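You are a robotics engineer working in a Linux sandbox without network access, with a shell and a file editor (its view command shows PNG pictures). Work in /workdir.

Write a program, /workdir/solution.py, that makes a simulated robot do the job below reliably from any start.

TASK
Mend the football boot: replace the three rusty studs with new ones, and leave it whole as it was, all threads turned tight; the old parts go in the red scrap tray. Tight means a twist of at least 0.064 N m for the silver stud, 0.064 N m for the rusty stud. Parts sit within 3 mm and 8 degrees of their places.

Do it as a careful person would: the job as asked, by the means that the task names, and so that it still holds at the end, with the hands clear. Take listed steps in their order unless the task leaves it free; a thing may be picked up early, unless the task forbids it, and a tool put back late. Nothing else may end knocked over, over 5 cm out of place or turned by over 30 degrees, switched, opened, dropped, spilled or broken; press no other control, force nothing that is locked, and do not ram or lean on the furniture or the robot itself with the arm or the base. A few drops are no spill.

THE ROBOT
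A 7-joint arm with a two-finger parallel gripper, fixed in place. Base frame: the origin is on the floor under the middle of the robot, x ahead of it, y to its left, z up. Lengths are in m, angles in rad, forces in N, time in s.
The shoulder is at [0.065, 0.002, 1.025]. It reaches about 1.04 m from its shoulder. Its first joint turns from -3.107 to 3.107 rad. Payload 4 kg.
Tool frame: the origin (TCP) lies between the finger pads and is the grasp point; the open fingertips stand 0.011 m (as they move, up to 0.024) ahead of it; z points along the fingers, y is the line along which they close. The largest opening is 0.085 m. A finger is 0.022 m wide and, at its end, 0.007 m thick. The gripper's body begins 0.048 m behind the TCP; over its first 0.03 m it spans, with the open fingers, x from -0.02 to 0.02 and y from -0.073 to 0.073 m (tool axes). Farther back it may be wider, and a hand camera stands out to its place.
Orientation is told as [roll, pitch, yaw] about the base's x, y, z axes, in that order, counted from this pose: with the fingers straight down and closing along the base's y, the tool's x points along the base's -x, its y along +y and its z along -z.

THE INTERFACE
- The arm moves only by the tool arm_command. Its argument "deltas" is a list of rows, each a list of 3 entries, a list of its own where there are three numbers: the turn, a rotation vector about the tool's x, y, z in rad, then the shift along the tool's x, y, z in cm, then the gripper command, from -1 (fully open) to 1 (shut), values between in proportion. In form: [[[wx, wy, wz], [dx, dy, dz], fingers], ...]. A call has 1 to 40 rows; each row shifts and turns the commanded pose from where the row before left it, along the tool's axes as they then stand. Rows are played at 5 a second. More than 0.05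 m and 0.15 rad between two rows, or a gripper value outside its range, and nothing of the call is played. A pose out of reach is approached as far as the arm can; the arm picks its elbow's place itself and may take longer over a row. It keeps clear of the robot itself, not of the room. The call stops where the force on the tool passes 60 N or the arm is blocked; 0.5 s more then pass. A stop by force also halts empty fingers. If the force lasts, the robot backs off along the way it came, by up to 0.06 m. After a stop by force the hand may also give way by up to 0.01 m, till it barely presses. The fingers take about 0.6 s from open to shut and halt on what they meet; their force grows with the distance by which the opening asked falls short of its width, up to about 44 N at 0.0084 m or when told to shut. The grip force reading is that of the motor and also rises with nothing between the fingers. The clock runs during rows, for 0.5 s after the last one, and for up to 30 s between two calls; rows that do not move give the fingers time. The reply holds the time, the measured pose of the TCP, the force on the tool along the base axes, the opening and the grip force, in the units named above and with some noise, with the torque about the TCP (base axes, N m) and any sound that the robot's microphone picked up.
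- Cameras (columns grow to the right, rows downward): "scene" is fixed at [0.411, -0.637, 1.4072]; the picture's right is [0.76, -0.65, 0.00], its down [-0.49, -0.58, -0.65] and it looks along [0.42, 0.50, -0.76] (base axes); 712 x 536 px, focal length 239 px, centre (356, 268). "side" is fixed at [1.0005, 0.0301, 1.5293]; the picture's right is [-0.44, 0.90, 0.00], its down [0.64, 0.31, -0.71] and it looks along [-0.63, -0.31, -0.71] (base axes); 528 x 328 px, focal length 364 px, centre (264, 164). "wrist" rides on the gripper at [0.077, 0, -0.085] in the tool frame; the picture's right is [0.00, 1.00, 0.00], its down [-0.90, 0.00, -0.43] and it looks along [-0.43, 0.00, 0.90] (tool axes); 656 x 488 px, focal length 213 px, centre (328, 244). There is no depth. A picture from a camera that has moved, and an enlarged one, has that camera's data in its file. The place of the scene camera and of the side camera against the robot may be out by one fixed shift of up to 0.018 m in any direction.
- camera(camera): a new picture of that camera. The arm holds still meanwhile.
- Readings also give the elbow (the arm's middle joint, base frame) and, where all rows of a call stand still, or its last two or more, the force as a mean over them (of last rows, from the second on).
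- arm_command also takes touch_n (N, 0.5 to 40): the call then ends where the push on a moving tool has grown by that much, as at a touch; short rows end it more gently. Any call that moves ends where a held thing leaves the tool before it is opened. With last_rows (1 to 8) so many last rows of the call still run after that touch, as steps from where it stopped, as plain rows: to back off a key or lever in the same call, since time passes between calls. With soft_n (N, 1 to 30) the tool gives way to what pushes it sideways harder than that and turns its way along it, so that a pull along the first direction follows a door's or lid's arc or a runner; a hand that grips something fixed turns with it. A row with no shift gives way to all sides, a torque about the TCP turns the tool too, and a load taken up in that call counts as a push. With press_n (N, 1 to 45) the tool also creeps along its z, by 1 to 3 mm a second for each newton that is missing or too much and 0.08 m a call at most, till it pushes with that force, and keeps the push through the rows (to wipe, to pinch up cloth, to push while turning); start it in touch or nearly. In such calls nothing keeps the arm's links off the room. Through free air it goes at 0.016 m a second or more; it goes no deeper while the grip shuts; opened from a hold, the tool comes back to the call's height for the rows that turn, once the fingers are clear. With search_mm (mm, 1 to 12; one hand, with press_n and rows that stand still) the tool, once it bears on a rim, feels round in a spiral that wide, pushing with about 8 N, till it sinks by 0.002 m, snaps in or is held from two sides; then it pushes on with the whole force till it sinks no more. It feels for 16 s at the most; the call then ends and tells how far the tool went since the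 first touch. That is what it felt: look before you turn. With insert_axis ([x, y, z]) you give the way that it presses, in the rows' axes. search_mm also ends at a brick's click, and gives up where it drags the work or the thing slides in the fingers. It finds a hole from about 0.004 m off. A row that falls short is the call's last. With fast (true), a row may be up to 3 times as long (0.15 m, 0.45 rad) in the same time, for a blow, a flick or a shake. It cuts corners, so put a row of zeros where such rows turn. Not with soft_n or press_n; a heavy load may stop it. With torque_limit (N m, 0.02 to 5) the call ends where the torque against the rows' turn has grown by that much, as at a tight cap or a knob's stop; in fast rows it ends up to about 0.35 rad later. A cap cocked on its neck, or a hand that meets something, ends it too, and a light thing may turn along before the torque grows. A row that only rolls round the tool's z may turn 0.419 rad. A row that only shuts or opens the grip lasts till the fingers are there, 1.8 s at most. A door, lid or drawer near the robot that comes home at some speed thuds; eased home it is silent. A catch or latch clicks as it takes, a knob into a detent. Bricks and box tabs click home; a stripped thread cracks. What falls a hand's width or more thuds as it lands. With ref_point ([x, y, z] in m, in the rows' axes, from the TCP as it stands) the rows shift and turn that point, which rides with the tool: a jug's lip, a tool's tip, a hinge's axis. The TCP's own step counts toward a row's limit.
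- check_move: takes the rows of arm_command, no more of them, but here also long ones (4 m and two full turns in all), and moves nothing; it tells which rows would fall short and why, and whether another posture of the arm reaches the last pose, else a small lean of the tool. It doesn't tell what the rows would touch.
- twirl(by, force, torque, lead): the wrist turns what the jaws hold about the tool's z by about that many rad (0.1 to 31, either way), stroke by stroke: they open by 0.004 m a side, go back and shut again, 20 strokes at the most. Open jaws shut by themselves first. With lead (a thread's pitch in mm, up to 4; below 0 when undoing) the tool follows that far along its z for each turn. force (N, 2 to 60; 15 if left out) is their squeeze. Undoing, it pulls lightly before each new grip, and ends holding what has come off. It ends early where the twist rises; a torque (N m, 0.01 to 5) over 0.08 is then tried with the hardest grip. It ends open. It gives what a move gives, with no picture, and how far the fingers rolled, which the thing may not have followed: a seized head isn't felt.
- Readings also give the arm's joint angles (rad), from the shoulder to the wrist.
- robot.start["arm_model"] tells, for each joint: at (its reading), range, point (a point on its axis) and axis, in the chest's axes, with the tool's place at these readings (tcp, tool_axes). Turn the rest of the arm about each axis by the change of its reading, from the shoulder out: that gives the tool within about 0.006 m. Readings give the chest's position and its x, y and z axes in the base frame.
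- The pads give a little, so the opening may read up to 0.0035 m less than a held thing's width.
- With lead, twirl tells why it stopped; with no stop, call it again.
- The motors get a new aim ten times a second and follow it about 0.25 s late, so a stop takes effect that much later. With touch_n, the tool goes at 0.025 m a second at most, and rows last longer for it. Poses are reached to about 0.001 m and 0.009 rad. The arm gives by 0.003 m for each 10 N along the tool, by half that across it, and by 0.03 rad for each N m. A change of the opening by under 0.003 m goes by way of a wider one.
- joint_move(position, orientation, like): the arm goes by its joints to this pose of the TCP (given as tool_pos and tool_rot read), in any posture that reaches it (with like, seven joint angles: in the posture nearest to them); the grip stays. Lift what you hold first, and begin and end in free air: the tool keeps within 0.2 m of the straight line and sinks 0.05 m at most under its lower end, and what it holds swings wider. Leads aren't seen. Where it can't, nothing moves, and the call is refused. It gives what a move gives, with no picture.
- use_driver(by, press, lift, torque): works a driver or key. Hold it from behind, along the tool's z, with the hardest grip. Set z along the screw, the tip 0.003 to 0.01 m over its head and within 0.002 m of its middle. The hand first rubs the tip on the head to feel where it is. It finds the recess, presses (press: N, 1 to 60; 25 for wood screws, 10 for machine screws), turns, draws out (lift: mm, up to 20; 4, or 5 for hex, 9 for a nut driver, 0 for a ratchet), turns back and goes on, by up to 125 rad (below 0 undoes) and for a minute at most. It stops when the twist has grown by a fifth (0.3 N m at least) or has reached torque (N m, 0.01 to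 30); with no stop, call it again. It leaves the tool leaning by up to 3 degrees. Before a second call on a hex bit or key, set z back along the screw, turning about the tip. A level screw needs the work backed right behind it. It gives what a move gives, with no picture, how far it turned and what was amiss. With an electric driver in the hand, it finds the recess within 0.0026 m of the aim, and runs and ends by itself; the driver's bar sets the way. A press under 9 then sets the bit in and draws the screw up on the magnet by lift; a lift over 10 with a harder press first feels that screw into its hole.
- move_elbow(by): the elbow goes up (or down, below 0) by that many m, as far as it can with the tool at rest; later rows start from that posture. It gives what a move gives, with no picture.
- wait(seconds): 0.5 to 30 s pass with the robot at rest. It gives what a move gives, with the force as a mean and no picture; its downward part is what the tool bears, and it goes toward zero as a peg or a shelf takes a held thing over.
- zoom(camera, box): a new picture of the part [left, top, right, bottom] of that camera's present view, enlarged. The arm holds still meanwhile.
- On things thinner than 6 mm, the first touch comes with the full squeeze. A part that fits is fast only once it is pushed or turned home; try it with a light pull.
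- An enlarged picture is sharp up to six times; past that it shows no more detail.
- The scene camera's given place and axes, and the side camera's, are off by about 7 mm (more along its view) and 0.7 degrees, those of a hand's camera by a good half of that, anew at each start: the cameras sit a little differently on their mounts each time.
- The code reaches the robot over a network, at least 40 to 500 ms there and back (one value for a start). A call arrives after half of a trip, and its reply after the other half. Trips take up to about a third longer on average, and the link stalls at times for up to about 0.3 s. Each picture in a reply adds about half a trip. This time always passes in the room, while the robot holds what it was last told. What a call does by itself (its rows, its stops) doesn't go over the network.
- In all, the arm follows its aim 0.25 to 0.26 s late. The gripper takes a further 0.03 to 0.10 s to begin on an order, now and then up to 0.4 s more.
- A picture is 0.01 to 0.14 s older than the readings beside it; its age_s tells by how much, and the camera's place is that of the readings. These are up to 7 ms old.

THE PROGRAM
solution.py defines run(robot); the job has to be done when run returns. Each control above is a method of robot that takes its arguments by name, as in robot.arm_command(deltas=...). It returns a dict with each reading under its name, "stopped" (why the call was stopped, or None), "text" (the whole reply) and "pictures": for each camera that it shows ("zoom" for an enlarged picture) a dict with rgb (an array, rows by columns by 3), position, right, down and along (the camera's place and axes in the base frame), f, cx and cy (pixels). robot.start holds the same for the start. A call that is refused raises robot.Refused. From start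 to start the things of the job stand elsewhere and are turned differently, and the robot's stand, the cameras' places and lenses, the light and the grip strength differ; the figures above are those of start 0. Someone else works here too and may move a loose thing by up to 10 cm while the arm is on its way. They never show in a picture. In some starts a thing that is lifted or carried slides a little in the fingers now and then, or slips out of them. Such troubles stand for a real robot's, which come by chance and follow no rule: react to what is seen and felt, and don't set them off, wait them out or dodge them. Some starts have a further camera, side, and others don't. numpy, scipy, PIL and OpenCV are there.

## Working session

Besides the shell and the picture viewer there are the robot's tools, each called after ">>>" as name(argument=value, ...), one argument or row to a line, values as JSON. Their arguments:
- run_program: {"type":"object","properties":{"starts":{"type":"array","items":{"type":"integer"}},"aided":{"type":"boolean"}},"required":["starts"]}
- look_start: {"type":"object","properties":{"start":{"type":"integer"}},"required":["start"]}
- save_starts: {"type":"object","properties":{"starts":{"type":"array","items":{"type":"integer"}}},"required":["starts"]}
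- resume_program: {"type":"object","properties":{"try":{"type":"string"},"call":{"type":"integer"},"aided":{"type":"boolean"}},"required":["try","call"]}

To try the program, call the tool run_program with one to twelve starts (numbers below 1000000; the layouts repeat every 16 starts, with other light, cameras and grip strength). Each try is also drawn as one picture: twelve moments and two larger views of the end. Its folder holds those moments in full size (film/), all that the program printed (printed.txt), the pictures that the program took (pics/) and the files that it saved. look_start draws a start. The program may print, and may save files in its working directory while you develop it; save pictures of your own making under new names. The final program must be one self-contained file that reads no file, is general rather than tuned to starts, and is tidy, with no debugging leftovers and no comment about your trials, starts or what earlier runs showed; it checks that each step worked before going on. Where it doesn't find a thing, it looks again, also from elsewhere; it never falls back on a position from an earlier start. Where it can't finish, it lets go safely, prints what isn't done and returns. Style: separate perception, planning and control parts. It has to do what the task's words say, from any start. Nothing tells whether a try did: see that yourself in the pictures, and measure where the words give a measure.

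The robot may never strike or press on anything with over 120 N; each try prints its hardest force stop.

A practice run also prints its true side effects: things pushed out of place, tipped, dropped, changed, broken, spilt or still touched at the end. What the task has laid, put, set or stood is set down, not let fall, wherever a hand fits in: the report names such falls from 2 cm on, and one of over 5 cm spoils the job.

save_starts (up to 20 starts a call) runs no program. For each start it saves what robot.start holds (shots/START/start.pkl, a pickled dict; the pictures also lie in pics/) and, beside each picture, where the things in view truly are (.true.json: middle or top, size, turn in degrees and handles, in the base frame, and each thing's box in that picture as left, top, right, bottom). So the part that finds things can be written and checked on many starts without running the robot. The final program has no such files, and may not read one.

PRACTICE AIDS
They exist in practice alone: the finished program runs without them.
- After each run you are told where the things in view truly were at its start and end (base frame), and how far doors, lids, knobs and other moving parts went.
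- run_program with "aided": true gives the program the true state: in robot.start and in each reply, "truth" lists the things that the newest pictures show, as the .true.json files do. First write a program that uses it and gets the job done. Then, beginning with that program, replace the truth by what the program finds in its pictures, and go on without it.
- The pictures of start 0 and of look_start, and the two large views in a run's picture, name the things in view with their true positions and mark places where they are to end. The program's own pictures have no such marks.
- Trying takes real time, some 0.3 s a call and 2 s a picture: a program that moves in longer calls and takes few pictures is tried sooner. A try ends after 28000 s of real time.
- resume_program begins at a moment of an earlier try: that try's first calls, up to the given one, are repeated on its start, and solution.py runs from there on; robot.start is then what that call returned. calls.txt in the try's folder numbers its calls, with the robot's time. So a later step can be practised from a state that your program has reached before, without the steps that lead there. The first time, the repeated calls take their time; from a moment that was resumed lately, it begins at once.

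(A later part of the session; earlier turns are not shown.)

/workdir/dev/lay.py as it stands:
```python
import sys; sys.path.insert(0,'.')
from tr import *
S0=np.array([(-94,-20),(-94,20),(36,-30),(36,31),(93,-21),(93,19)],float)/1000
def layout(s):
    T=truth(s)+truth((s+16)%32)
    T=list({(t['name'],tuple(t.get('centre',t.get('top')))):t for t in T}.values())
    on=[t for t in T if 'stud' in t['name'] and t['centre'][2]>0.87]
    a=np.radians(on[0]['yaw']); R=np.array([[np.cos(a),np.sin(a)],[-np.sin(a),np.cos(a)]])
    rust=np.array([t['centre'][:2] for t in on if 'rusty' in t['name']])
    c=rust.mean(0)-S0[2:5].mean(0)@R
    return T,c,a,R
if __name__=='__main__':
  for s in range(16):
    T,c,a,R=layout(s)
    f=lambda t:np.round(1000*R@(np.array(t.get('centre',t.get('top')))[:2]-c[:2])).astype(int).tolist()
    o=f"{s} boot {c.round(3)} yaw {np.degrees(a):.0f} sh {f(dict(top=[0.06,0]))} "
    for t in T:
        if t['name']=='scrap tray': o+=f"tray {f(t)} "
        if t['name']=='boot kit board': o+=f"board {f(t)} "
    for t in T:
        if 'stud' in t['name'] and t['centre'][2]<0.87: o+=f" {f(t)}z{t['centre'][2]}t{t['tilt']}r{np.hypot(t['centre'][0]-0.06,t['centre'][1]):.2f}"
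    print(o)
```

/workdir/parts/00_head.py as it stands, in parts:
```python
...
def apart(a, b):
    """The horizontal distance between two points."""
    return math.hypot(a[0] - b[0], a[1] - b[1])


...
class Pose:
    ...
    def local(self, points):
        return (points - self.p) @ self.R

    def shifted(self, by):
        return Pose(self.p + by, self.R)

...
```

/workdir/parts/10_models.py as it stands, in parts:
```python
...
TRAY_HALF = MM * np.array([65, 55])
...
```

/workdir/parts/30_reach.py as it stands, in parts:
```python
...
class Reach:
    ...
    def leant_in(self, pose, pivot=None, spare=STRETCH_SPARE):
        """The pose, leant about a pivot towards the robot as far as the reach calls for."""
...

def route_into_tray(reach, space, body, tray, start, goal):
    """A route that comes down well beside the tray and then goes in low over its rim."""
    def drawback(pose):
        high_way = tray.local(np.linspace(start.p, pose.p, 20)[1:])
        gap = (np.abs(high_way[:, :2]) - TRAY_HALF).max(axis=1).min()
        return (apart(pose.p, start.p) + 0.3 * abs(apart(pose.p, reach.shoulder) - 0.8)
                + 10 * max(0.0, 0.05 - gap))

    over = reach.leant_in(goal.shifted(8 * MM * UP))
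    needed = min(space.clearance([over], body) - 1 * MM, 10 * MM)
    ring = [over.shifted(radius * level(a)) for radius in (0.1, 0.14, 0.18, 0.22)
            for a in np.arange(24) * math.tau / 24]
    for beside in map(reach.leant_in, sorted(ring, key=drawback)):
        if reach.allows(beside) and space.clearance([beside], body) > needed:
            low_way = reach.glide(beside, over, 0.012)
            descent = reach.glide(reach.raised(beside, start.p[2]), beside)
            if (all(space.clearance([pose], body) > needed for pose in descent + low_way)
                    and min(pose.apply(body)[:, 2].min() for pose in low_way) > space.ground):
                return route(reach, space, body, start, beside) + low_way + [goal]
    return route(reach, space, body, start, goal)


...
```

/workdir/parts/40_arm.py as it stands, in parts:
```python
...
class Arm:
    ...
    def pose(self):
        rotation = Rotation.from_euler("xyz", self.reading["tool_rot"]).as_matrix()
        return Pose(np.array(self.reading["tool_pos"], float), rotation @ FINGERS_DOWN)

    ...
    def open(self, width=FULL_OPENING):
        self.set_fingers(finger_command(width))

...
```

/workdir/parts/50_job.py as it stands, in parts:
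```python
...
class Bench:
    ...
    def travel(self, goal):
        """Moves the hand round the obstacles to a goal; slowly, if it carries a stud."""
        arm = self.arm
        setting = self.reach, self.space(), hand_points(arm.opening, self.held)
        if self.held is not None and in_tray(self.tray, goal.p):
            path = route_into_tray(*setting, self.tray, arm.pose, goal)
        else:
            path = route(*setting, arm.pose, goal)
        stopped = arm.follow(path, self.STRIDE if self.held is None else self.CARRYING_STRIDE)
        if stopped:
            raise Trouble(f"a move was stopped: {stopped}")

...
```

```bash
cd /workdir && sed -n 330,640p parts/50_job.py
```

```text
        self.arm.open(grip_of(self.bench.held).opening)
        self.bench.held, self.last_held_at = None, self.arm.pose.p
        self.back_off()

    def pick_up(self, stud):
        arm, bench = self.arm, self.bench
        if apart(stud.middle, bench.boot.p) < 0.25:
            bench.look_at_boot()
        space = bench.space(but=stud)
        failed = [pose for pose in self.failed_grasps if apart(pose.p, stud.middle) < 0.03]
        try:
            grip, grasp = plan_grasp(self.reach, space, stud.pose, stud.steps, stud.kind == "silver", failed)
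            self.failed_grasps.append(grasp)
            arm.open(grip.opening)
            bench.travel(hovering(self.reach, grasp, -grasp.axis))
        finally:
            bench.loose.remove(stud)
            self.last_held_at = stud.middle
        pose, score = fit_again(arm.picture(stud.middle + square(25)[::50, ::50]), stud.pose)
        if score < 0.3:
            raise Trouble("a stud is no longer where it was seen")
        grasp = grasp.shifted(pose.p - stud.pose.p)
        arm.settle(hovering(self.reach, grasp, -grasp.axis))
        if self.approach(grasp) and np.linalg.norm(arm.pose.p - grasp.p) > 3 * MM:
            raise Trouble("the hand touched something on its way to a stud")
        arm.shut()
        if not arm.holding:
            raise Trouble("the fingers missed the stud")
        self.failed_grasps.pop()
        self.take(stud.kind, arm.pose.inverse() @ pose)
        self.back_off()
        self.measure_hold()

    def hover_to_place(self, attitude, places, most_tilt):
        """Carries the stud over the best of some places; returns it and the hand's heading."""
        bench = self.bench
        plan = plan_placement(self.reach, bench.space(), self.arm.pose, bench.held, attitude,
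                              places, most_tilt)
        if plan is not None:
            pose = resting_pose(self.reach, bench.held, attitude, plan[1], plan[0])
            bench.travel(hovering(self.reach, pose, UP))
            self.measure_hold()
        return plan

    def lower(self, attitude, place, heading):
        """Lowers the held stud till it touches; returns how far over the place that was."""
        pose = resting_pose(self.reach, self.bench.held, attitude, heading, place)
        close = hovering(self.reach, pose, UP, 4 * MM)
        if not self.approach(close):
            self.arm.settle(close)
            self.check_hold()
            if not self.approach(pose.shifted(-10 * MM * UP), 1 * MM):
                self.check_hold()
                raise Trouble("there was nothing to set the stud on")
        self.check_hold()
        return self.arm.pose.p[2] - pose.p[2]

    def set_aside(self):
        """Stands the held stud on the open board or, failing that, lays it down there."""
        bench = self.bench
        space = bench.space()
        places = sorted((place for place in bench.open_places if space.distance(place + 0.01 * UP) > 0.04
                         and all(apart(place, other) > 0.05 for other in self.blocked_places)),
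                        key=lambda place: apart(place, self.arm.pose.p))[:120]
        for attitude in ["upright"] * (slant(bench.held) < STANDING_LEAN + 0.1) + ["lying"]:
            plan = self.hover_to_place(attitude, places, 0.02)
            if plan is not None:
                if self.lower(attitude, *plan) > 5 * MM:
                    self.blocked_places.append(plan[0])
                    raise Trouble("something is in the way on the board")
                self.let_go()
                return bench.note(bench.inspect(plan[0], (BOARD_LEVEL,)))
        raise Trouble("there is no room to set a stud down")

    # ---- turning

    def hover_over_socket(self, k):
        """Brings the open hand over a socket; returns whether a stud stands in it."""
        arm, bench = self.arm, self.bench
        arm.open(APPROACH_OPENING)
        sure = False
        for _ in range(3):
            bench.travel(hovering(self.reach, turning_pose(self.reach, bench.socket(k)), UP))
            if not bench.confirm_boot():
                bench.look_at_boot()
            elif sure or stud_in_socket(arm.picture(bench.socket(k) + 2 * STUD), bench.socket(k)):
                return True
            elif not (sure := bench.socket_is_filled(k)):
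                return False
        raise Trouble("the boot is not where it was")

    def empty_socket(self, k):
        """Notes that the stud has left a socket; returns its kind."""
        bench = self.bench
        kind = "rusty" if bench.sockets[k] == "rusty" else "silver"
        self.removed += kind == "rusty"
        bench.sockets[k], self.last_held_at = "empty", bench.socket(k)
        return kind

    def turn_stud(self, k, angle, force, **limits):
        """Centres the hand on the stud in a socket and turns it for a while; returns how far
        the fingers rolled and why they stopped.  The hand ends over the socket, with the
        stud if that has come off."""
        arm = self.arm
        if not self.hover_over_socket(k):
            raise Trouble(f"a {self.empty_socket(k)} stud has fallen from its socket")
        pose = turning_pose(self.reach, self.bench.socket(k))
        arm.settle(hovering(self.reach, pose, UP))
        if self.approach(pose) and arm.pose.p[2] > pose.p[2] + 2 * MM:
            raise Trouble("the hand touched something on its way to a socket")
        arm.settle(pose)
        rolled, why = arm.twirl(angle, force, **limits)
        if "still held" in why:
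            arm.shut()
            self.take(self.empty_socket(k), Pose(fingertip(arm.opening) * UP, FINGERS_DOWN))
        self.back_off(UP)
        arm.unwind()
        return rolled, why

    def unscrew(self, k):
        self.bench.look_at_boot()
        for _ in range(5):
            self.turn_stud(k, -24.0, 30)
            if self.bench.held is not None:
                return self.measure_hold()
        raise Trouble("a stud does not come off")

    def tighten(self, k):
        """Turns a stud until it resists with the tightening torque.  One that binds early,
        or never, has not taken its thread and has to come out again."""
        sockets = self.bench.sockets
        for _ in range(6):
            rolled, why = self.turn_stud(k, 24.0, 15, torque=self.TIGHTENING_TORQUE)
            self.still_to_turn[k] -= rolled
            if "torque asked for" in why and self.still_to_turn[k] < THREAD_TURN / 4:
                sockets[k] = "tight"
                return
            if self.still_to_turn[k] < -THREAD_TURN:
                break
        sockets[k] = "cocked"
        raise Trouble("a stud does not go home")

    # ---- the old studs

    def scrap(self):
        """Sets the rusty stud in the hand down in the tray, away from the others."""
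        arm, bench = self.arm, self.bench
        if self.misses_with_hold:
            bench.look_at_tray()
        places = tray_places(bench.tray, bench.boot, bench.scrap + self.blocked_places)
        plan = self.hover_to_place("as held", places, 0.4)
        if plan is None:
            raise Trouble("the tray is out of reach")
        if not tray_is_there(arm.picture(), bench.tray):
            raise Trouble("the tray is no longer where it was seen")
        if self.lower("as held", *plan) > 12 * MM:
            self.blocked_places.append(plan[0])
            raise Trouble("something is in the way in the tray")
        self.let_go()
        bench.look_at_tray()

    def retrieve(self):
        """Takes up a rusty stud that has gone astray, unless it turns up in the tray."""
        bench = self.bench
        if not bench.at_large("rusty"):
            bench.look_at_tray()
            if len(bench.scrap) >= self.removed:
                return
            bench.search("rusty", 1, self.last_held_at)
        if not bench.at_large("rusty"):
            raise NotFound("a rusty stud is not to be found")
        self.pick_up(bench.at_large("rusty")[0])

    # ---- the new studs

    def fetch(self):
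        """Takes up a new stud: one that is on the boot first, then the ones that stand."""
        bench = self.bench
        wanted = bench.sockets.count("empty")
        if len(bench.at_large("silver")) < wanted:
            bench.search("silver", wanted, self.last_held_at)
        studs = sorted(bench.at_large("silver"),
                       key=lambda stud: (stud.middle[2] < bench.height(SOLE_LEVEL), -stud.pose.axis[2]))
        if not studs:
            raise NotFound("no new stud is to be found")
        self.pick_up(studs[self.failures["fetch", wanted] // 2 % len(studs)])

    def bring_new(self):
        """Sets the new stud in the hand into a socket, or down where it can be taken better."""
        bench = self.bench
        if ready_for_socket(bench.held) and self.misses_with_hold < 3:
            if self.misses_with_hold:
                bench.look_at_boot()
            empty = [k for k, content in enumerate(bench.sockets) if content == "empty"]
            for k in sorted(empty, key=lambda k: -apart(bench.socket(k), self.reach.shoulder)):
                plan = self.hover_to_place("upright", [bench.socket(k)], 0.06)
                if plan is not None:
                    return self.insert(k, plan[1])
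        self.set_aside()

    def insert(self, k, heading):
        arm, bench = self.arm, self.bench
        if not bench.confirm_boot():
            raise Trouble("the boot is not where it was")
        if self.lower("upright", bench.socket(k), heading) > 3 * MM:
            raise Trouble("something is in the way over a socket")
        self.measure_hold()
        if apart((arm.pose @ bench.held).apply(-SHANK_LENGTH * UP), bench.socket(k)) > 1.6 * MM:
            raise Trouble("the stud has missed its socket")
        bench.sockets[k], self.still_to_turn[k] = "started", THREAD_TURN
        self.let_go()

    # ---- the whole

    def take_stock(self):
        self.bench.look_at_tray()
        self.bench.search("silver", self.bench.sockets.count("rusty"))

    def review(self):
        """Looks the finished work over, which leaves the hand clear of it."""
        bench = self.bench
        bench.look_at_tray()
        for k, content in enumerate(socket_contents(bench.look_at_boot(), bench.boot)):
            if content == "empty" and bench.sockets[k] != "empty" and not bench.socket_is_filled(k):
                self.empty_socket(k)
        self.reviewed = True

    def steps_due(self):
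        """The steps that are still to do, the most pressing first: (name, action) pairs."""
        bench = self.bench

        def for_sockets(content, action):
            return [((action.__name__, k), functools.partial(action, k))
                    for k in range(len(SOCKETS)) if bench.sockets[k] == content]

        empty, astray = bench.sockets.count("empty"), self.removed - len(bench.scrap)
        if bench.boot is None:
            return [(("find the boot",), bench.find_boot)]
        if bench.tray is None:
            return [(("take stock",), self.take_stock)]
        if bench.held is not None:
            return [(("scrap", self.removed), self.scrap) if self.held_kind == "rusty"
                    else (("set in", empty), self.bring_new)]
        return ([(("retrieve", astray), self.retrieve)] * (astray > 0)
                + for_sockets("started", self.tighten)
                + for_sockets("cocked", self.unscrew)
                + for_sockets("rusty", self.unscrew)
                + [(("fetch", empty), self.fetch)] * (empty > 0)
                + for_sockets("silver", self.tighten)
                + [(("review",), self.review)] * (not self.reviewed))

    def recover(self):
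        """Frees the hand after a step has gone wrong, and notes if the stud has left it."""
        arm, bench = self.arm, self.bench
        self.misses_with_hold += 1
        if bench.held is not None and not arm.holding:
            bench.held, self.last_held_at = None, arm.pose.p
        if bench.held is None:
            arm.open(max(arm.opening, APPROACH_OPENING))
        if bench.boot is not None and arm.pose.p[2] < bench.height(0.06):
            self.back_off()
        if arm.strained:
            bench.straighten()

    def put_down_here(self):
        """Lowers the held stud onto whatever is under it."""
        pose = self.arm.pose
        self.approach(Pose(at_height(pose.p, self.bench.height(TABLE_LEVEL)), pose.R))
        self.let_go()

    def attempt(self, name, action):
        """Carries out a step; returns whether it worked."""
        try:
            action()
        except (Trouble, ValueError, cv2.error) as trouble:
            self.failures[name] += getattr(trouble, "weight", 1)
            print(f"{name[0]}: {trouble}")
            return False
        return True

    def left_undone(self):
        sockets = self.bench.sockets
        counts = {"sockets not seen": sockets.count("unseen"),
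                  "rusty studs still in the boot": sockets.count("rusty"),
                  "empty sockets": sockets.count("empty"),
                  "studs not found tight": sum(map(sockets.count, ("started", "cocked", "silver"))),
                  "old studs not seen in the tray": self.removed - len(self.bench.scrap)}
        return [f"{what}: {count}" for what, count in counts.items() if count > 0]

    def run(self):
        for _ in range(100):
            due = [step for step in self.steps_due() if self.failures[step[0]] < self.ATTEMPTS]
            if not due:
                break
            self.reviewed = False
            if not self.attempt(*due[0]):
                self.attempt(("recover",), self.recover)
        for way in (self.set_aside, self.put_down_here):
            if self.bench.held is not None and not self.attempt(("let go",), way):
                self.attempt(("recover",), self.recover)
        undone = self.left_undone()
        print("Not done - " + "; ".join(undone) if undone else "The boot is mended.")


def run(robot):
    Job(robot).run()
```

```bash
cd /workdir && cat dev/t30.py && cat dev/load.py && cat dev/rec.py dev/j1.py dev/d1.py && ls dev v | head -150
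```

```text
__name__='x'
exec(open('/workdir/dev/load.py').read())
from lay import layout
st=pickle.load(open('shots/13/start.pkl','rb'))
def scene(s):
    T,c,a,_=layout(s); R=Reach(pickle.load(open(f'shots/{s}/start.pkl','rb')))
    boot=Pose.flat(at_height(c,0.881),a); t=[t for t in T if t['name']=='scrap tray'][0]
    tray=Pose.flat(at_height(t['top'],0.754),math.radians(t['yaw']))
    loose=[np.array(t['centre']) for t in T if 'stud' in t['name'] and t['centre'][2]<0.87]
    return R,boot,tray,loose
def trays():
  for s in range(16):
    R,boot,tray,loose=scene(s); scrap=[]; o=f'{s:2d} '
    held=in_jaws(Pose(0.0235*UP,FINGERS_DOWN),0.018); body=hand_points(0.018,held)
    for k in (2,3,4):
        sp=Space(boot_blocks(boot,[j for j in range(6) if j not in range(2,k+1)])+tray_blocks(tray)+[stud_block(p,.011) for p in loose+scrap],0.784)
        start=hovering(R,turning_pose(R,boot.apply(SOCKETS[k])),UP); t0=time.time()
        pl=plan_placement(R,sp,start,held,'as held',tray_places(tray,boot,scrap),0.4)
        goal=hovering(R,resting_pose(R,held,'as held',pl[1],pl[0]),UP); path=route_into_tray(R,sp,body,tray,start,goal)
        P=subdivide(start,path,0.012); S=np.array([(p@held).apply(STUD_MIDDLE) for p in P]); L=tray.local(S); out=(np.abs(L[:,:2])-TRAY_HALF).max(axis=1)
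        high=L[:,2]>0.065; B=boot.local(S); j=np.flatnonzero(high)[-1]
        o+=f"| at {np.round(tray.local(pl[0])[:2]/MM).astype(int)} rows {len(P)} high {high.sum()} gap {out[high].min()/MM:.0f} down {np.round(B[j,:2]/MM).astype(int)} clr {sp.clearance(P,body)/MM:.0f} ok {int(all(R.allows(p,1) for p in P))} {time.time()-t0:.1f}s "
        scrap.append(pl[0]+0.012*UP)
    print(o)
if sys.argv[1]=="trays": trays()
class NoSteps:
    def clearance(s,p): return math.inf
def under():
  for s in map(int,sys.argv[2:]):
    R,boot,tray,loose=scene(s); sp=Space(boot_blocks(boot,range(6))+tray_blocks(tray),0.784); rng=np.random.default_rng(0)
    start=viewpoint(R,at_height(boot.p,1.056),boot.p,0.0); print('layout',s,'r',round(apart(boot.p,R.shoulder),2))
    for y in (55,45,35,25,-25,-35,-45,-55):
        o=f'{y:4d} '
        for x in (-90,-30,40,100):
            place=boot.apply(np.array([x*MM,y*MM,PLATE_LEVEL]))
            if sp.distance(place+0.012*UP)<0.008: o+='   #    '; continue
            st=tilted_stud(place,math.pi/2,rng.uniform(0,math.tau)); st=st.shifted((place[2]-st.apply(STUD)[:,2].min())*UP)
            try: g,p=plan_grasp(R,sp,st,NoSteps(),False)
            except Trouble: o+='   -    '; continue
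            h=hovering(R,p,-p.axis); r=''
            for a,b,body in ((start,h,hand_points(g.opening)),(h,start,hand_points(g.width,p.inverse()@st))):
                try:
                    P=subdivide(a,route(R,sp,body,a,b),0.01); r+='.' if all(R.allows(q,1) for q in P) and sp.clearance(P,body)>0 else 'a' if sp.clearance(P,body)>0 else 'C'
                except Trouble: r+='X'
            o+=f"{'E' if g is ENDWISE else 'A' if g is ASKEW else ' '}{angle_between(p.axis,-UP):.2f}{r} "
        print(o,flush=True)
if len(sys.argv)>1 and sys.argv[1]=='under': under()
import glob,json,pickle,sys,os,time
sys.path.insert(0,'/workdir')
for _f in sorted(glob.glob('/workdir/parts/*.py')): exec(compile(open(_f).read(),_f,'exec'))
np.set_printoptions(precision=4,suppress=True,linewidth=160)
def tool_of(pic):
    c=Pose(np.array(pic['position'],float),np.array([pic['right'],pic['down'],pic['along']],float).T)
    return c@CAMERA.inverse()
def load_pic(path):
    j=json.load(open(path.replace('.png','.json'))); j['rgb']=cv2.imread(path)[...,::-1].copy(); return j
def bgr(view): return np.ascontiguousarray(view.rgb[...,::-1]).clip(0,255).astype(np.uint8)
def draw(im,view,pts,col=(0,255,0),sp=0.001):
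    P,N=outline(view,pts,sp)
    for p in view.project(P): cv2.circle(im,tuple(np.round(p).astype(int)),1,col,-1)
def tile(ims,out,cols,scale=1.0):
    ims=[cv2.resize(i,None,fx=scale,fy=scale,interpolation=cv2.INTER_AREA if scale<1 else cv2.INTER_CUBIC) for i in ims]
    h=max(i.shape[0] for i in ims); w=max(i.shape[1] for i in ims); rows=-(-len(ims)//cols)
    M=np.zeros((rows*h,cols*w,3),np.uint8)
    for k,i in enumerate(ims): M[k//cols*h:k//cols*h+i.shape[0],k%cols*w:k%cols*w+i.shape[1]]=i if i.ndim==3 else i[...,None]
    cv2.imwrite(out,M)
def load_run(d,fixz=True,tags=None,ns=None):
    rec=pickle.load(open(f'/workdir/runs/{d}/rec.pkl','rb')); V=[]
    mount=np.array(rec['mount']); p,h=rec['boot']; p=np.array(p)
    cal=[l for l in open(f'/workdir/runs/{d}/log.txt') if '= calibrate (' in l]
    if cal:
        c=eval(cal[-1].split('calibrate')[1].rsplit(' ',1)[0]); p=np.array(c[1])*MM; h=math.radians(c[2]); mount=np.array(c[3])*MM; fixz=False
    if fixz:
        dz=0.881-p[2]; p[2]=0.881; mount[:3]+=np.array([0,0,-dz])@CAMERA.R
    for r in rec['pics']:
        if (tags and r['tag'] not in tags) or (ns and not ns[0]<=r['n']<=ns[1]): continue
        pic=dict(r['pic'],rgb=cv2.imdecode(r['jpg'],1))
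        tool=Pose(np.array(r['p']),Rotation.from_euler('xyz',r['rot']).as_matrix()@FINGERS_DOWN)
        v=View(pic,mount,tool,r['w']); v.tag=r['tag']; v.truth=r['truth']; v.n=r['n']; V.append(v)
    return Pose.flat(p,h),V
def closes(V):
    G={}
    for v in V:
        if v.tag.startswith('close'): G.setdefault(v.tag,[]).append(v)
    return [(np.array(k.split()[1:4],float),g) for k,g in G.items()]
def crop(v,c,half=0.024,size=200):
    u=v.project(c); r=half*v.scale(c); g=np.linspace(-r,r,size); px=u+np.stack(np.meshgrid(g,g),-1)
    return np.ascontiguousarray(sample(v.rgb,px)[...,::-1]).clip(0,255).astype(np.uint8)
import pickle, time, traceback
class Rec:
    """dev wrapper: logs calls, keeps the truth and the picture numbers"""
    def __init__(s,robot):
        s.r=robot; s.start=robot.start; s.Refused=robot.Refused; s.n=0; s.f=open('log.txt','w'); s.truth={}; s.pics=[]; s.tag=''; s.last=robot.start; s.note(robot.start)
    def note(s,o):
        if o.get('truth') is not None: s.now=o['truth']
    def log(s,*a): print(*a,file=s.f,flush=True)
    def __getattr__(s,name):
        fn=getattr(s.r,name)
        def call(**kw):
            s.n+=1; t=time.time()
            try: o=fn(**kw)
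            except Exception as e: s.log(s.n,name,'EXC',e); raise
            s.note(o)
            k={a:(len(b) if a=='deltas' else np.round(b,3).tolist() if not isinstance(b,str) else b) for a,b in kw.items()}
            if o.get('pictures'):
                for c,p in o['pictures'].items(): s.pics.append(dict(n=s.n,tag=s.tag,pic={a:b for a,b in p.items() if a!='rgb'},jpg=cv2.imencode('.png',np.asarray(p['rgb']))[1],p=s.last['tool_pos'],rot=s.last['tool_rot'],w=s.last['grip_width'],truth=o.get('truth')))
                s.log(s.n,name,s.tag,k)
            else:
                s.last=o if 'tool_pos' in o else s.last
                extra=[l for l in o['text'].split('\n') if not l.startswith(('chest','elbow','joint angles','joints allow','clock','tool_','wrist_f','torque','grip','truth'))]
                s.log(s.n,name,k,'t',o.get('clock'),o.get('tool_pos'),o.get('tool_rot'),'w',o.get('grip_width'),'F',o.get('wrist_force'),'q',o.get('joint angles'),' ; '.join(extra)[:400])
            return o
        return call
    def save(s,**kw): pickle.dump(dict(pics=s.pics,**kw),open('rec.pkl','wb'))
def _wrap(cls,name,r,show=None):
    fn=getattr(cls,name) if cls else globals()[name]
    def w(*a,**k):
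        old=r.tag
        if cls: r.tag=name; r.log('>>',name,[np.round(x,3).tolist() if isinstance(x,(np.ndarray,float,int)) else x if isinstance(x,str) else '' for x in a[1:]])
        t=time.process_time()
        try: o=fn(*a,**k)
        except Trouble as e: r.log('!!',name,e); raise
        finally: r.tag=old
        if show: r.log('  =',name,show(o,*a),'%.1fs'%(time.process_time()-t))
        return o
    w.__name__=name
    setattr(cls,name,w) if cls else globals().__setitem__(name,w)
def _mm(v): return np.round(np.array(v)*1000,1).tolist()
def instrument(r):
    def near(p):
        T=[t for t in getattr(r,'now',[]) if 'stud' in t['name']]
        if not T: return ''
        t=min(T,key=lambda t:np.linalg.norm(np.array(t['centre'])-p)); return f"true {t['name'][0]} d={_mm(p-t['centre'])} tilt {t['tilt']}"
    def st(s): return f"{_mm(s.apply(STUD_MIDDLE))} tilt {math.degrees(angle_between(s.axis,UP)):.1f} {near(s.apply(STUD_MIDDLE))}"
    for n in 'find_boot look_at_boot look_at_tray inspect search socket_is_filled'.split(): _wrap(Bench,n,r)
    _wrap(None,'scrap_in_tray',r,lambda o,v,t:[_mm(t.local(p)[:2]) for p in o])
    for n in 'measure_hold pick_up hover_over_socket unscrew scrap retrieve fetch bring_new set_aside insert tighten recover let_go review'.split(): _wrap(Job,n,r)
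    _play=Arm.play
    def play(s,poses,**k):
        o=_play(s,poses,**k); m=poses[-1].inverse()@s.pose; r.log('   e',_mm(m.p),_mm(turn_vector(m.R)),o[:20] if o else ''); return o
    Arm.play=play
    _wrap(Job,'lower',r,lambda o,*a:_mm(o))
    _wrap(None,'calibrate',r,lambda o,v,*a:o and (len(v),_mm(o[0].p),round(math.degrees(o[0].heading),1),_mm(o[1])))
    def sc(v,s):
        sh=square(12)[::2,::2].reshape(-1,3); a=np.linalg.norm(sh,axis=1); S=np.array([stud_scores(x,stud_cues(x,s.p),s,sh) for x in v])
        return S[:,a.argmin()].mean(),np.percentile(S[:,a>4*MM],95,axis=1).mean()
    _wrap(None,'is_stud',r,lambda o,v,s:"%s %d views %.2f chance %.2f %s"%(o,len(v),*sc(v,s),st(s)))
    _wrap(None,'fit_again',r,lambda o,v,s:f"{o[1]:.2f} moved {_mm(o[0].p-s.p)} {st(o[0])}")
    _wrap(None,'fit_held',r,lambda o,v,h:f"{o[1]:.2f} p {_mm(o[0].p)} was {_mm(h.p)} slant {slant(o[0]):.3f} was {slant(h):.3f} {st(v.tool@o[0])}")
    _wrap(None,'stud_in_socket',r,lambda o,v,s:f"{o} {near(s+0.008*UP)}")
    _wrap(Bench,'survey',r,lambda o,*a:f"{len(o[0])} views {len(o[1])} spots "+' '.join(str(_mm(p[:2])) for p in o[1][:6]))
    _wrap(None,'fit_boot',r,lambda o,v,b,*a:f"{o[2]:.2f} n {len(o[1][0])} moved {_mm(o[0].p-b.p)} {math.degrees(wrap(o[0].heading-b.heading)):.2f} at {_mm(o[0].p)}")
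    _wrap(None,'plan_grasp',r,lambda g,R,sp,s,steps,*a:(lambda o:f"{'END' if g[0] is ENDWISE else 'ASKEW' if g[0] is ASKEW else ''} lean {angle_between(o.axis,-UP):.2f} held {_mm((o.inverse()@s).p)} q {np.round(R.wrist(o),2)} clear {sp.clearance([o],hand_points(g[0].opening))*1000:.0f} step {steps.clearance(o.apply(finger_ends(g[0])))*1000:.0f} spare {R.spare(o)*1000:.0f}")(g[1]))
    _wrap(None,'plan_placement',r,lambda o,*a:o and (a[4],_mm(o[0]),round(o[1],2)))
_run=run
def run(robot):
    r=Rec(robot); instrument(r)
    try: _run(r)
    except Exception: traceback.print_exc(); r.log(traceback.format_exc())
    r.save(boot=(np.zeros(3),0),mount=np.zeros(6))

# dev stress test: lets go of carried studs on the way, to practise the recovery
_run2=_run
def _run(r):
    rng=np.random.default_rng(int(np.asarray(r.start['pictures']['wrist']['rgb']).sum())%2**31)
    job=Job(r); count=collections.Counter(); _play=Arm.play
    def studs():
        o=r.r.camera(camera='scene'); T=[t for t in o.get('truth') or [] if 'stud' in t['name']]
        return [(t['name'][0],np.array(t['centre']),t['tilt']) for t in T]
    def play(s,poses,**k):
        key=(job.held_kind,job.removed,job.bench.sockets.count('empty'))
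        if job.bench.held is None or k or len(poses)<8 or r.tag not in('scrap','bring_new') or count[key]>=1:
            return _play(s,poses,**k)
        count[key]+=1; before=studs(); i=int(rng.integers(2,len(poses)-1)); slow=rng.random()<0.5
        a,b=poses[:i],poses[i:i+3]
        if slow: a=subdivide(s.aim,a,0.012)[:37]; b=subdivide(a[-1],b,0.012)[:3]
        steps=[x.inverse()@y for x,y in zip([s.aim]+a+b,a+b)]; op=finger_command(0.034)
        s.call('arm_command',deltas=[[turn_vector(t.R).tolist(),(100*t.p).tolist(),1.0 if n<len(a) else op] for n,t in enumerate(steps)])
        s.fingers=op; s.aim=s.pose; s.call('wait',seconds=6); after=studs()
        new=[(n,_mm(job.bench.boot.local(c)),t,round(apart(c,a[-1].p),3)) for n,c,t in after if n==job.held_kind[0] and all(np.linalg.norm(c-x[1])>0.004 for x in before)]
        r.log('DROP',job.held_kind,'slow' if slow else 'fast','from',_mm(job.bench.boot.local(a[-1].p)),'v',_mm((b[0].p-a[-1].p)*5),'->',new)
        return 'the held thing left the tool (test)'
    Arm.play=play
    job.run()
dev:
base.py
c1.py
d1.py
e1.py
e2.py
e3.py
e4.py
e5.py
e6.py
e7.py
e8.py
e9.py
fake.py
geo.pkl
geo.py
geo2.py
geo3.py
j1.py
lay.py
load.py
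rec.py
st.py
t1.py
t10.py
t11.py
t12.py
t13.py
t14.py
t15.py
t16.py
t17.py
t18.py
t19.py
t2.py
t20.py
t21.py
t22.py
t23.py
t24.py
t25.py
t26.py
t27.py
t28.py
t29.py
t3.py
t30.py
t31.py
t32.py
t4.py
t5.py
t6.py
t7.py
t8.py
t9.py

v:
a.png
b.png
c.png
g5.png
g6.png
held.pkl
insp_015_start32.pkl
insp_015_start33.pkl
insp_015_start35.pkl
insp_015_start37.pkl
insp_015_start38.pkl
insp_015_start39.pkl
insp_015_start41.pkl
insp_015_start44.pkl
insp_015_start45.pkl
insp_015_start46.pkl
insp_016_start33.pkl
insp_016_start34.pkl
insp_016_start36.pkl
insp_016_start37.pkl
insp_016_start40.pkl
insp_016_start42.pkl
insp_016_start43.pkl
insp_016_start44.pkl
insp_016_start45.pkl
insp_016_start47.pkl
insp_016_start48.pkl
insp_016_start57.pkl
insp_017_start49.pkl
insp_017_start50.pkl
insp_017_start51.pkl
insp_017_start52.pkl
insp_017_start53.pkl
insp_017_start54.pkl
insp_017_start55.pkl
insp_017_start60.pkl
insp_017_start61.pkl
refit.pkl
t0.png
t1.png
t2.png
t29.out
t3.png
t32.out
t4.png
t5.png
t6.txt
tray.pkl
```

```bash
cd /workdir && python3 - <<'E'
import re
p='parts/30_reach.py'; s=open(p).read()
old=s[s.index('def route_into_tray'):s.index('    over = reach.leant_in(goal.shifted(8')]
new='''def route_into_tray(reach, space, body, boot, tray, start, goal):
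    """A route that comes down well beside the tray, if it can on the open near side of
    the boot, and then goes in low over the rim."""
    def drawback(pose):
        high_way = tray.local(np.linspace(start.p, pose.p, 20)[1:])
        gap = (np.abs(high_way[:, :2]) - TRAY_HALF).max(axis=1).min()
        return apart(pose.p, start.p) + abs(boot.local(pose.p)[1] + 0.08) + 10 * max(0.0, 0.04 - gap)

'''
s=s.replace(old,new); open(p,'w').write(s)
p='parts/50_job.py'; s=open(p).read()
s=s.replace("route_into_tray(*setting, self.tray, arm.pose, goal)","route_into_tray(*setting, self.boot, self.tray, arm.pose, goal)"); open(p,'w').write(s)
p='dev/t30.py'; s=open(p).read()
s=s.replace("route_into_tray(R,sp,body,tray,start,goal)","route_into_tray(R,sp,body,boot,tray,start,goal)"); open(p,'w').write(s)
E
time python3 dev/t30.py trays
```

```text
 0 | at [0 0] rows 46 high 32 gap 42 down [-156 -119] clr 15 ok 1 0.4s | at [-32   0] rows 66 high 41 gap 49 down [-160 -147] clr 16 ok 1 1.5s | at [32  0] rows 57 high 43 gap 56 down [-153 -141] clr 16 ok 1 1.7s 
 1 | at [0 0] rows 46 high 32 gap 42 down [-156 -119] clr 14 ok 1 0.4s | at [-32   0] rows 68 high 43 gap 46 down [-160 -147] clr 16 ok 1 1.6s | at [32  0] rows 59 high 45 gap 53 down [-153 -141] clr 16 ok 1 1.6s 
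 2 | at [0 0] rows 46 high 32 gap 42 down [-156 -119] clr 14 ok 1 0.4s | at [32  0] rows 55 high 41 gap 50 down [-153 -141] clr 16 ok 1 1.7s | at [-32   0] rows 61 high 43 gap 55 down [-160 -147] clr 16 ok 1 1.6s 
 3 | at [0 0] rows 46 high 32 gap 42 down [-156 -119] clr 15 ok 1 0.4s | at [-32   0] rows 63 high 39 gap 50 down [-160 -147] clr 16 ok 1 1.5s | at [32  0] rows 55 high 41 gap 54 down [-153 -141] clr 16 ok 1 1.5s 
 4 | at [0 0] rows 46 high 32 gap 42 down [-156 -119] clr 15 ok 1 0.4s | at [-32   0] rows 66 high 41 gap 49 down [-160 -147] clr 16 ok 1 1.4s | at [32  0] rows 57 high 43 gap 56 down [-153 -141] clr 16 ok 1 1.6s 
 5 | at [0 0] rows 47 high 32 gap 41 down [-156 -119] clr 15 ok 1 0.4s | at [32  0] rows 59 high 45 gap 48 down [-153 -141] clr 16 ok 1 1.4s | at [-32   0] rows 72 high 47 gap 52 down [-160 -147] clr 16 ok 1 1.4s 
 6 | at [0 0] rows 46 high 32 gap 42 down [-156 -119] clr 15 ok 1 0.3s | at [-32   0] rows 63 high 39 gap 50 down [-160 -147] clr 16 ok 1 1.2s | at [32  0] rows 55 high 41 gap 55 down [-153 -141] clr 16 ok 1 1.4s 
 7 | at [0 0] rows 46 high 32 gap 42 down [-156 -119] clr 15 ok 1 0.4s | at [-32   0] rows 66 high 41 gap 49 down [-160 -147] clr 16 ok 1 1.4s | at [32  0] rows 57 high 43 gap 56 down [-153 -141] clr 16 ok 1 1.4s 
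 8 | at [0 0] rows 46 high 32 gap 42 down [-156 -119] clr 14 ok 1 0.4s | at [-32   0] rows 66 high 41 gap 49 down [-160 -147] clr 16 ok 1 1.3s | at [32  0] rows 57 high 43 gap 55 down [-153 -141] clr 16 ok 1 1.5s 
 9 | at [0 0] rows 46 high 32 gap 42 down [-156 -119] clr 15 ok 1 0.4s | at [-32   0] rows 66 high 41 gap 49 down [-160 -147] clr 16 ok 1 1.6s | at [32  0] rows 57 high 43 gap 56 down [-153 -141] clr 16 ok 1 1.6s 
10 | at [0 0] rows 46 high 32 gap 42 down [-156 -118] clr 15 ok 1 0.5s | at [-32   0] rows 68 high 43 gap 48 down [-159 -147] clr 16 ok 1 1.5s | at [32  0] rows 57 high 43 gap 55 down [-153 -141] clr 16 ok 1 1.7s 
11 | at [0 0] rows 46 high 32 gap 42 down [-156 -118] clr 14 ok 1 0.4s | at [-32   0] rows 63 high 39 gap 50 down [-159 -147] clr 16 ok 1 1.4s | at [32  0] rows 55 high 41 gap 55 down [-153 -141] clr 16 ok 1 1.5s 
12 | at [0 0] rows 55 high 30 gap 32 down [-136   83] clr 14 ok 1 0.9s | at [32  0] rows 60 high 39 gap 15 down [283  72] clr 14 ok 1 1.8s | at [-32   0] rows 59 high 37 gap 37 down [226 130] clr 16 ok 1 1.7s 
13 | at [0 0] rows 46 high 32 gap 42 down [-156 -119] clr 16 ok 1 0.5s | at [-32   0] rows 68 high 43 gap 48 down [-160 -147] clr 16 ok 1 1.6s | at [32  0] rows 57 high 43 gap 56 down [-153 -141] clr 16 ok 1 1.7s 
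14 | at [0 0] rows 46 high 32 gap 42 down [-156 -119] clr 15 ok 1 0.5s | at [-32   0] rows 57 high 39 gap 51 down [-159 -148] clr 16 ok 1 1.4s | at [32  0] rows 55 high 41 gap 55 down [-153 -142] clr 16 ok 1 1.6s 
15 | at [0 0] rows 46 high 32 gap 42 down [-156 -119] clr 15 ok 1 0.4s | at [-32   0] rows 59 high 37 gap 48 down [-160 -147] clr 16 ok 1 1.4s | at [32  0] rows 53 high 39 gap 54 down [-153 -141] clr 16 ok 1 1.6s 
real	0m57.564s
user	0m56.606s
sys	0m0.573s
```

```bash
cd /workdir && cat dev/t32.py dev/t28.py; cat st.sh lg.sh ev.sh; ./st.sh 018_start66 150 | head -150
```

```text
__name__='x'
exec(open('/workdir/dev/t20.py').read())
out=[]
for f in sorted(glob.glob('/workdir/v/insp_*.pkl')):
    for k,e in enumerate(pickle.load(open(f,'rb'))):
        V=[View(p,m,Pose(*t),w) for p,m,t,w in e['views']]
        G=[s for z in e['levels'] for s in resting_studs(at_height(e['place'],z))]
        s,sc=best_fit(V,G,square(13),(0.1,0.1,0.1,0.4,0.4))
        out.append((f,k,s.p,s.R,sc))
    pickle.dump(out,open('/workdir/v/refit.pkl','wb'))
print('done')
# true inspections of run 017 -> v/insp_017*.pkl
exec(open('/workdir/dev/load.py').read())
def groups(d):
    G=[];cur=None
    for l in open(f'/workdir/runs/{d}/log.txt'):
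        if l.startswith('>> inspect'): cur=dict(place=np.array(eval(l[11:])[0]),ns=[]); G.append(cur)
        elif cur is not None and ' zoom inspect' in l: cur['ns'].append(int(l.split()[0]))
    return [g for g in G if len(g['ns'])>1]
for d in sys.argv[1:]:
    out=[]; rec=pickle.load(open(f'/workdir/runs/{d}/rec.pkl','rb')); P={r['n']:r for r in rec['pics']}
    cal=[l for l in open(f'/workdir/runs/{d}/log.txt') if '= calibrate (' in l]; c=eval(cal[-1].split('calibrate')[1].rsplit(' ',1)[0]); z=c[1][2]*MM; mount=np.array(c[3])*MM
    seen=[]
    for g in groups(d):
        rs=[P[n] for n in g['ns']]
        T=[t for r in rs for t in (r['truth'] or []) if 'stud' in t['name'] and apart(t['centre'],g['place'])<0.016 and abs(t['centre'][2]-g['place'][2])<0.04]
        if not T or any(np.linalg.norm(np.array(T[0]['centre'])-s)<0.002 for s in seen): continue
        if T[0]['tilt']<3 and len(out)>0: continue
        seen.append(np.array(T[0]['centre'])); small=[]
        lv=[z+l for l in ((SOLE_LEVEL,) if g['place'][2]>0.85 else (TABLE_LEVEL,BOARD_LEVEL,PLATE_LEVEL))]
        for r in rs:
            tool=Pose(np.array(r['p']),Rotation.from_euler('xyz',r['rot']).as_matrix()@FINGERS_DOWN)
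            v=View(dict(r['pic'],rgb=cv2.imdecode(r['jpg'],1)),mount,tool,r['w'])
            u=np.round(v.project(seen[-1])).astype(int); x0,y0=np.clip(u-130,0,[656-260,488-260])
            small.append((dict(r['pic'],rgb=v.rgb[y0:y0+260,x0:x0+260].astype(np.uint8),cx=r['pic']['cx']-x0,cy=r['pic']['cy']-y0),mount,(v.tool.p,v.tool.R),r['w']))
        out.append(dict(run=d,place=g['place'],true=T[0],stud=(seen[-1],np.eye(3)),score=0,views=small,levels=lv))
    pickle.dump(out,open(f'/workdir/v/insp_{d}.pkl','wb')); print(d,[e['true']['tilt'] for e in out],flush=True)
    del rec,P
#!/bin/bash
# st.sh run : story of a run (steps, fits, troubles)
grep -E "^(>> (unscrew|scrap|retrieve|fetch|bring_new|set_aside|insert|tighten|let_go|review)|DROP|!! |  = (plan_grasp|lower|scrap_in_tray|is_stud True [23]|fit_again|fit_held))" runs/$1/log.txt | awk '/^!!/{if(prev)next; prev=1; print; next}{prev=0; print}' | sed -e 's/\.[0-9]\([],]\)/\1/g; s/, / /g; s/ [0-9.]*s$//; s/ \[\]$//; s/^  = //; s/views //; s/ q \[[^]]*\]//' | cut -c1-${2:-120}
#!/bin/bash
# lg.sh run from to : compact log
sed -n "/^$2 /,/^$3 /p" runs/$1/log.txt | sed -e "s/arm_command {'deltas': /mv{/; s/ zoom \([a-z_]*\) .*/ zoom/; s/ camera \([a-z_]*\) .*/ cam/; s/mean force: \[[^]]*\]//; s/out of reach, approached as far as the arm can/OOR/; s/; the commanded pose is now the measured one//; s/'touch_n': 3.0/T/; s/, / /g" | { if [ -z "$4" ]; then sed -e 's/ q \[[^]]*\]//; s/ F \[[^]]*\]//'; else cat; fi; } | cut -c1-260
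#!/bin/bash
# ev.sh run nth before : lines before the nth trouble (innermost only)
f=runs/$1/log.txt
n=$(awk '/^!!/{if(prev!=1){print NR}; prev=1; next}{prev=0}' $f | sed -n "$2p")
sed -n "$((n-$3)),$((n+${4:-0}))p" $f | grep -v "^   e " | sed -e "s/arm_command {'deltas': /mv{/; s/ zoom \([a-z_]*\) .*/ zoom/; s/ camera \([a-z_]*\) .*/ cam/; s/mean force: \[[^]]*\]//; s/out of reach, approached as far as the arm can/OOR/; s/; the commanded pose .*//; s/'touch_n': 3.0/T/; s/, / /g; s/the force on the tool changed by as much as was asked/TOUCH/; s/(1 is at the shoulder)//" | cut -c1-270
scrap_in_tray
is_stud True 3 0.70 chance 0.14 [743 88 767] tilt 0.4 true s d=[-0 -0 1] tilt 0
is_stud True 3 0.68 chance 0.09 [497 -48 767] tilt 0.1 true s d=[-0 0 1] tilt 0
is_stud True 3 0.49 chance 0.16 [740 19 752] tilt 37.1 true s d=[-3 -70 -13] tilt 0
>> unscrew [2]
fit_held 0.71 p [-1 -0 23] was [0 0 23] slant 0.007 was 0.000 [590 -15 930] tilt 0.8 true r d=[-1 0 -0] tilt 1
>> scrap
DROP rusty slow from [-76 115 65] v [37 38 0] -> [('r' [-195 108 -117] 38 0.12)]
!! scrap a move was stopped: the held thing left the tool (test)
>> retrieve
scrap_in_tray
is_stud True 3 0.69 chance 0.09 [733 216 764] tilt 37.9 true r d=[0 0 0] tilt 38
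plan_grasp  lean 0.30 held [1 0 26] clear 10 step 0 spare 113
fit_again 0.72 moved [0 -0 0] [733 215 764] tilt 38.0 true r d=[0 -0 0] tilt 38
fit_held 0.67 p [2 -0 25] was [2 -0 25] slant 0.384 was 0.377 [726 209 795] tilt 38.5 true r d=[-0 -0 -0] tilt 39
>> scrap
fit_held 0.71 p [1 -0 25] was [2 -0 25] slant 0.387 was 0.384 [603 274 803] tilt 22.0 true r d=[-0 -0 -0] tilt 22
lower -0.6
>> let_go
scrap_in_tray [[-10 10]]
>> unscrew [3]
fit_held 0.71 p [-1 -0 23] was [0 0 23] slant 0.009 was 0.000 [647 -16 928] tilt 0.6 true r d=[-1 -1 -0] tilt 1
>> scrap
DROP rusty fast from [-41 89 64] v [19 30 0] -> [('r' [-71 114 -115] 180 0.039)]
!! scrap a move was stopped: the held thing left the tool (test)
>> retrieve
scrap_in_tray [[-10 10]]
is_stud True 3 0.49 chance 0.16 [740 18 750] tilt 40.0 true r d=[5 -72 -15] tilt 180
is_stud True 3 0.68 chance 0.09 [498 -48 766] tilt 0.1 true s d=[0 0 0] tilt 0
!! retrieve a rusty stud is not to be found
>> retrieve
scrap_in_tray [[-11 10]]
is_stud True 3 0.51 chance 0.15 [738 18 750] tilt 39.6 true r d=[3 -72 -15] tilt 180
is_stud True 3 0.68 chance 0.10 [498 -49 766] tilt 0.3 true s d=[0 -0 0] tilt 0
is_stud True 3 0.58 chance 0.08 [498 -47 766] tilt 8.8 true s d=[0 1 0] tilt 0
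!! retrieve a rusty stud is not to be found
>> retrieve
scrap_in_tray [[-11 10]]
is_stud True 3 0.48 chance 0.16 [738 19 752] tilt 33.0 true r d=[3 -71 -13] tilt 180
is_stud True 3 0.68 chance 0.09 [497 -49 766] tilt 0.4 true s d=[-0 -0 0] tilt 0
is_stud True 3 0.63 chance 0.08 [498 -48 766] tilt 4.6 true s d=[0 1 0] tilt 0
!! retrieve a rusty stud is not to be found
>> unscrew [4]
fit_held 0.71 p [-0 0 23] was [0 0 23] slant 0.009 was 0.000 [589 -68 929] tilt 0.4 true r d=[-1 0 0] tilt 1
>> scrap
DROP rusty fast from [71 1 65] v [38 33 0] -> [('r' [73 31 5] 90 0.03)]
!! scrap a move was stopped: the held thing left the tool (test)
>> retrieve
scrap_in_tray [[-10 10]]
is_stud True 3 0.80 chance 0.18 [644 -51 888] tilt 93.0 true r d=[0 0 1] tilt 90
plan_grasp  lean 0.00 held [-4 0 21] clear 8 step inf spare 118
fit_again 0.75 moved [0 0 0] [644 -51 888] tilt 90.0 true r d=[0 0 1] tilt 90
fit_held 0.71 p [-4 -0 24] was [-3 -0 23] slant 1.577 was 1.569 [644 -53 919] tilt 90.5 true r d=[-0 -0 -0] tilt 90
>> scrap
!! scrap a move was stopped: stopped in row 15: the held thing left the tool; the commanded pose is now the measured one
>> retrieve
scrap_in_tray [[-10 10]]
is_stud True 3 0.70 chance 0.15 [721 31 764] tilt 90.3 true r d=[-0 -0 1] tilt 90
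plan_grasp ASKEW lean 0.00 held [9 -5 18] clear 3 step 2 spare 75
fit_again 0.64 moved [0 0 0] [721 31 764] tilt 90.0 true r d=[-0 0 1] tilt 90
>> scrap
lower -0.4
>> let_go
scrap_in_tray [[32 -5] [-11 10]]
>> fetch
plan_grasp  lean 0.20 held [-6 0 26] clear 18 step -4 spare 97
fit_again 0.24 moved [-3 0 0] [740 89 767] tilt 0.0 true r d=[5 -1 1] tilt 180
!! pick_up a stud is no longer where it was seen
>> fetch
is_stud True 3 0.54 chance 0.22 [734 90 766] tilt 178.7 true r d=[-0 -0 0] tilt 180
is_stud True 3 0.66 chance 0.09 [639 -388 753] tilt 0.6 true s d=[-0 0 1] tilt 0
plan_grasp  lean 0.00 held [0 0 23] clear 15 step 17 spare 289
fit_again 0.69 moved [-0 -0 0] [497 -48 766] tilt 0.0 true s d=[-0 0 0] tilt 0
fit_held 0.65 p [-0 0 23] was [0 -0 22] slant 0.007 was 0.002 [497 -46 798] tilt 0.3 true s d=[0 0 0] tilt 2
>> bring_new
DROP silver fast from [49 -7 61] v [33 8 0] -> [('s' [33 -12 5] 90 0.016)]
!! bring_new a move was stopped: the held thing left the tool (test)
>> fetch
is_stud True 3 0.58 chance 0.12 [601 -9 888] tilt 90.4 true s d=[0 0 1] tilt 90
plan_grasp  lean 0.90 held [0 0 25] clear 2 step inf spare 242
fit_again 0.56 moved [-0 1 0] [600 -8 888] tilt 90.0 true s d=[-0 1 1] tilt 90
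fit_held 0.52 p [-0 -0 27] was [1 0 25] slant 0.686 was 0.674 [592 12 907] tilt 90.7 true s d=[0 -0 0] tilt 90
>> bring_new
>> set_aside
fit_held 0.73 p [0 -0 26] was [-0 -0 27] slant 0.676 was 0.686 [503 27 797] tilt 0.8 true s d=[-0 0 -0] tilt 1
lower -0.7
>> let_go
is_stud True 3 0.69 chance 0.09 [505 27 767] tilt 0.2 true s d=[0 -0 1] tilt 0
>> fetch
plan_grasp  lean 0.00 held [0 0 23] clear 30 step 8 spare 35
fit_again 0.67 moved [0 0 0] [640 -388 753] tilt 0.0 true s d=[0 0 1] tilt 0
fit_held 0.67 p [-1 0 23] was [-0 0 22] slant 0.011 was 0.009 [639 -387 783] tilt 0.2 true s d=[-0 -0 -0] tilt 0
>> bring_new
!! bring_new a move was stopped: stopped in row 33: the held thing left the tool; the commanded pose is now the measured one
>> fetch
is_stud True 3 0.58 chance 0.12 [687 -275 763] tilt 87.9 true s d=[0 0 0] tilt 90
plan_grasp  lean 0.00 held [0 0 23] clear 11 step 24 spare 284
fit_again 0.01 moved [-3 3 0] [501 30 767] tilt 0.0 true s d=[12 46 1] tilt 129
!! pick_up a stud is no longer where it was seen
>> fetch
is_stud True 3 0.58 chance 0.12 [487 -21 764] tilt 89.2 true s d=[-0 -0 1] tilt 90
plan_grasp  lean 0.00 held [-4 0 18] clear 30 step 37 spare 48
fit_again 0.62 moved [-0 0 0] [687 -275 763] tilt 90.0 true s d=[0 0 0] tilt 90
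fit_held 0.46 p [-4 0 18] was [-4 0 18] slant 1.580 was 1.571 [686 -274 795] tilt 90.5 true s d=[-0 0 0] tilt 90
>> bring_new
>> set_aside
fit_held 0.59 p [-4 -0 18] was [-4 0 18] slant 1.579 was 1.580 [691 -281 795] tilt 90.2 true s d=[-0 -0 -0] tilt 90
lower -0.9
>> let_go
is_stud True 3 0.59 chance 0.11 [690 -281 763] tilt 90.1 true s d=[-0 -1 0] tilt 90
>> fetch
plan_grasp  lean 0.90 held [-3 0 22] clear 30 step 33 spare 36
fit_again 0.62 moved [0 1 0] [690 -280 763] tilt 90.0 true s d=[-0 0 0] tilt 90
fit_held 0.63 p [-2 0 21] was [-1 -0 21] slant 0.670 was 0.674 [696 -256 782] tilt 89.8 true s d=[-0 0 -0] tilt 90
>> bring_new
>> set_aside
fit_held 0.70 p [-3 -0 22] was [-2 0 21] slant 0.660 was 0.670 [693 -241 801] tilt 0.5 true s d=[1 -0 0] tilt 1
lower 0.1
>> let_go
is_stud True 3 0.69 chance 0.08 [692 -241 767] tilt 0.4 true s d=[-0 -0 1] tilt 0
>> fetch
plan_grasp  lean 0.40 held [1 0 23] clear 21 step -18 spare 14
fit_again 0.27 moved [0 2 0] [738 21 752] tilt 38.0 true r d=[3 -69 -13] tilt 180
!! pick_up a stud is no longer where it was seen
>> fetch
is_stud True 3 0.48 chance 0.15 [740 18 750] tilt 37.9 true r d=[5 -72 -15] tilt 180
plan_grasp  lean 0.70 held [-6 0 23] clear 16 step -18 spare 22
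fit_again 0.60 moved [-0 -2 0] [740 16 750] tilt 38.0 true r d=[5 -74 -15] tilt 180
!! pick_up the hand touched something on its way to a stud
>> fetch
is_stud True 3 0.47 chance 0.17 [740 19 752] tilt 36.2 true r d=[5 -72 -13] tilt 180
plan_grasp  lean 0.90 held [-3 0 25] clear 28 step 6 spare 290
fit_again 0.64 moved [0 -0 0] [487 -21 764] tilt 90.0 true s d=[-0 -0 1] tilt 90
fit_held 0.61 p [-3 -0 28] was [-2 0 27] slant 0.656 was 0.670 [478 -46 782] tilt 89.1 true s d=[-0 -0 -1] tilt 90
>> bring_new
>> set_aside
fit_held 0.67 p [-3 0 27] was [-3 -0 28] slant 0.665 was 0.656 [498 -92 800] tilt 0.4 true s d=[-0 -0 0] tilt 1
lower 0.4
>> let_go
is_stud True 3 0.67 chance 0.08 [499 -92 767] tilt 0.1 true s d=[-0 -0 1] tilt 0
>> fetch
plan_grasp  lean 0.56 held [5 -0 23] clear 16 step -16 spare 37
fit_again 0.35 moved [1 4 0] [741 23 752] tilt 38.0 true r d=[6 -67 -13] tilt 180
!! pick_up the hand touched something on its way to a stud
>> fetch
is_stud True 3 0.47 chance 0.16 [738 19 753] tilt 36.9 true r d=[3 -71 -13] tilt 180
plan_grasp  lean 0.41 held [-4 0 23] clear 16 step -15 spare 33
fit_again 0.44 moved [-0 -1 0] [738 18 753] tilt 38.0 true r d=[3 -72 -13] tilt 180
!! pick_up the hand touched something on its way to a stud
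>> fetch
```

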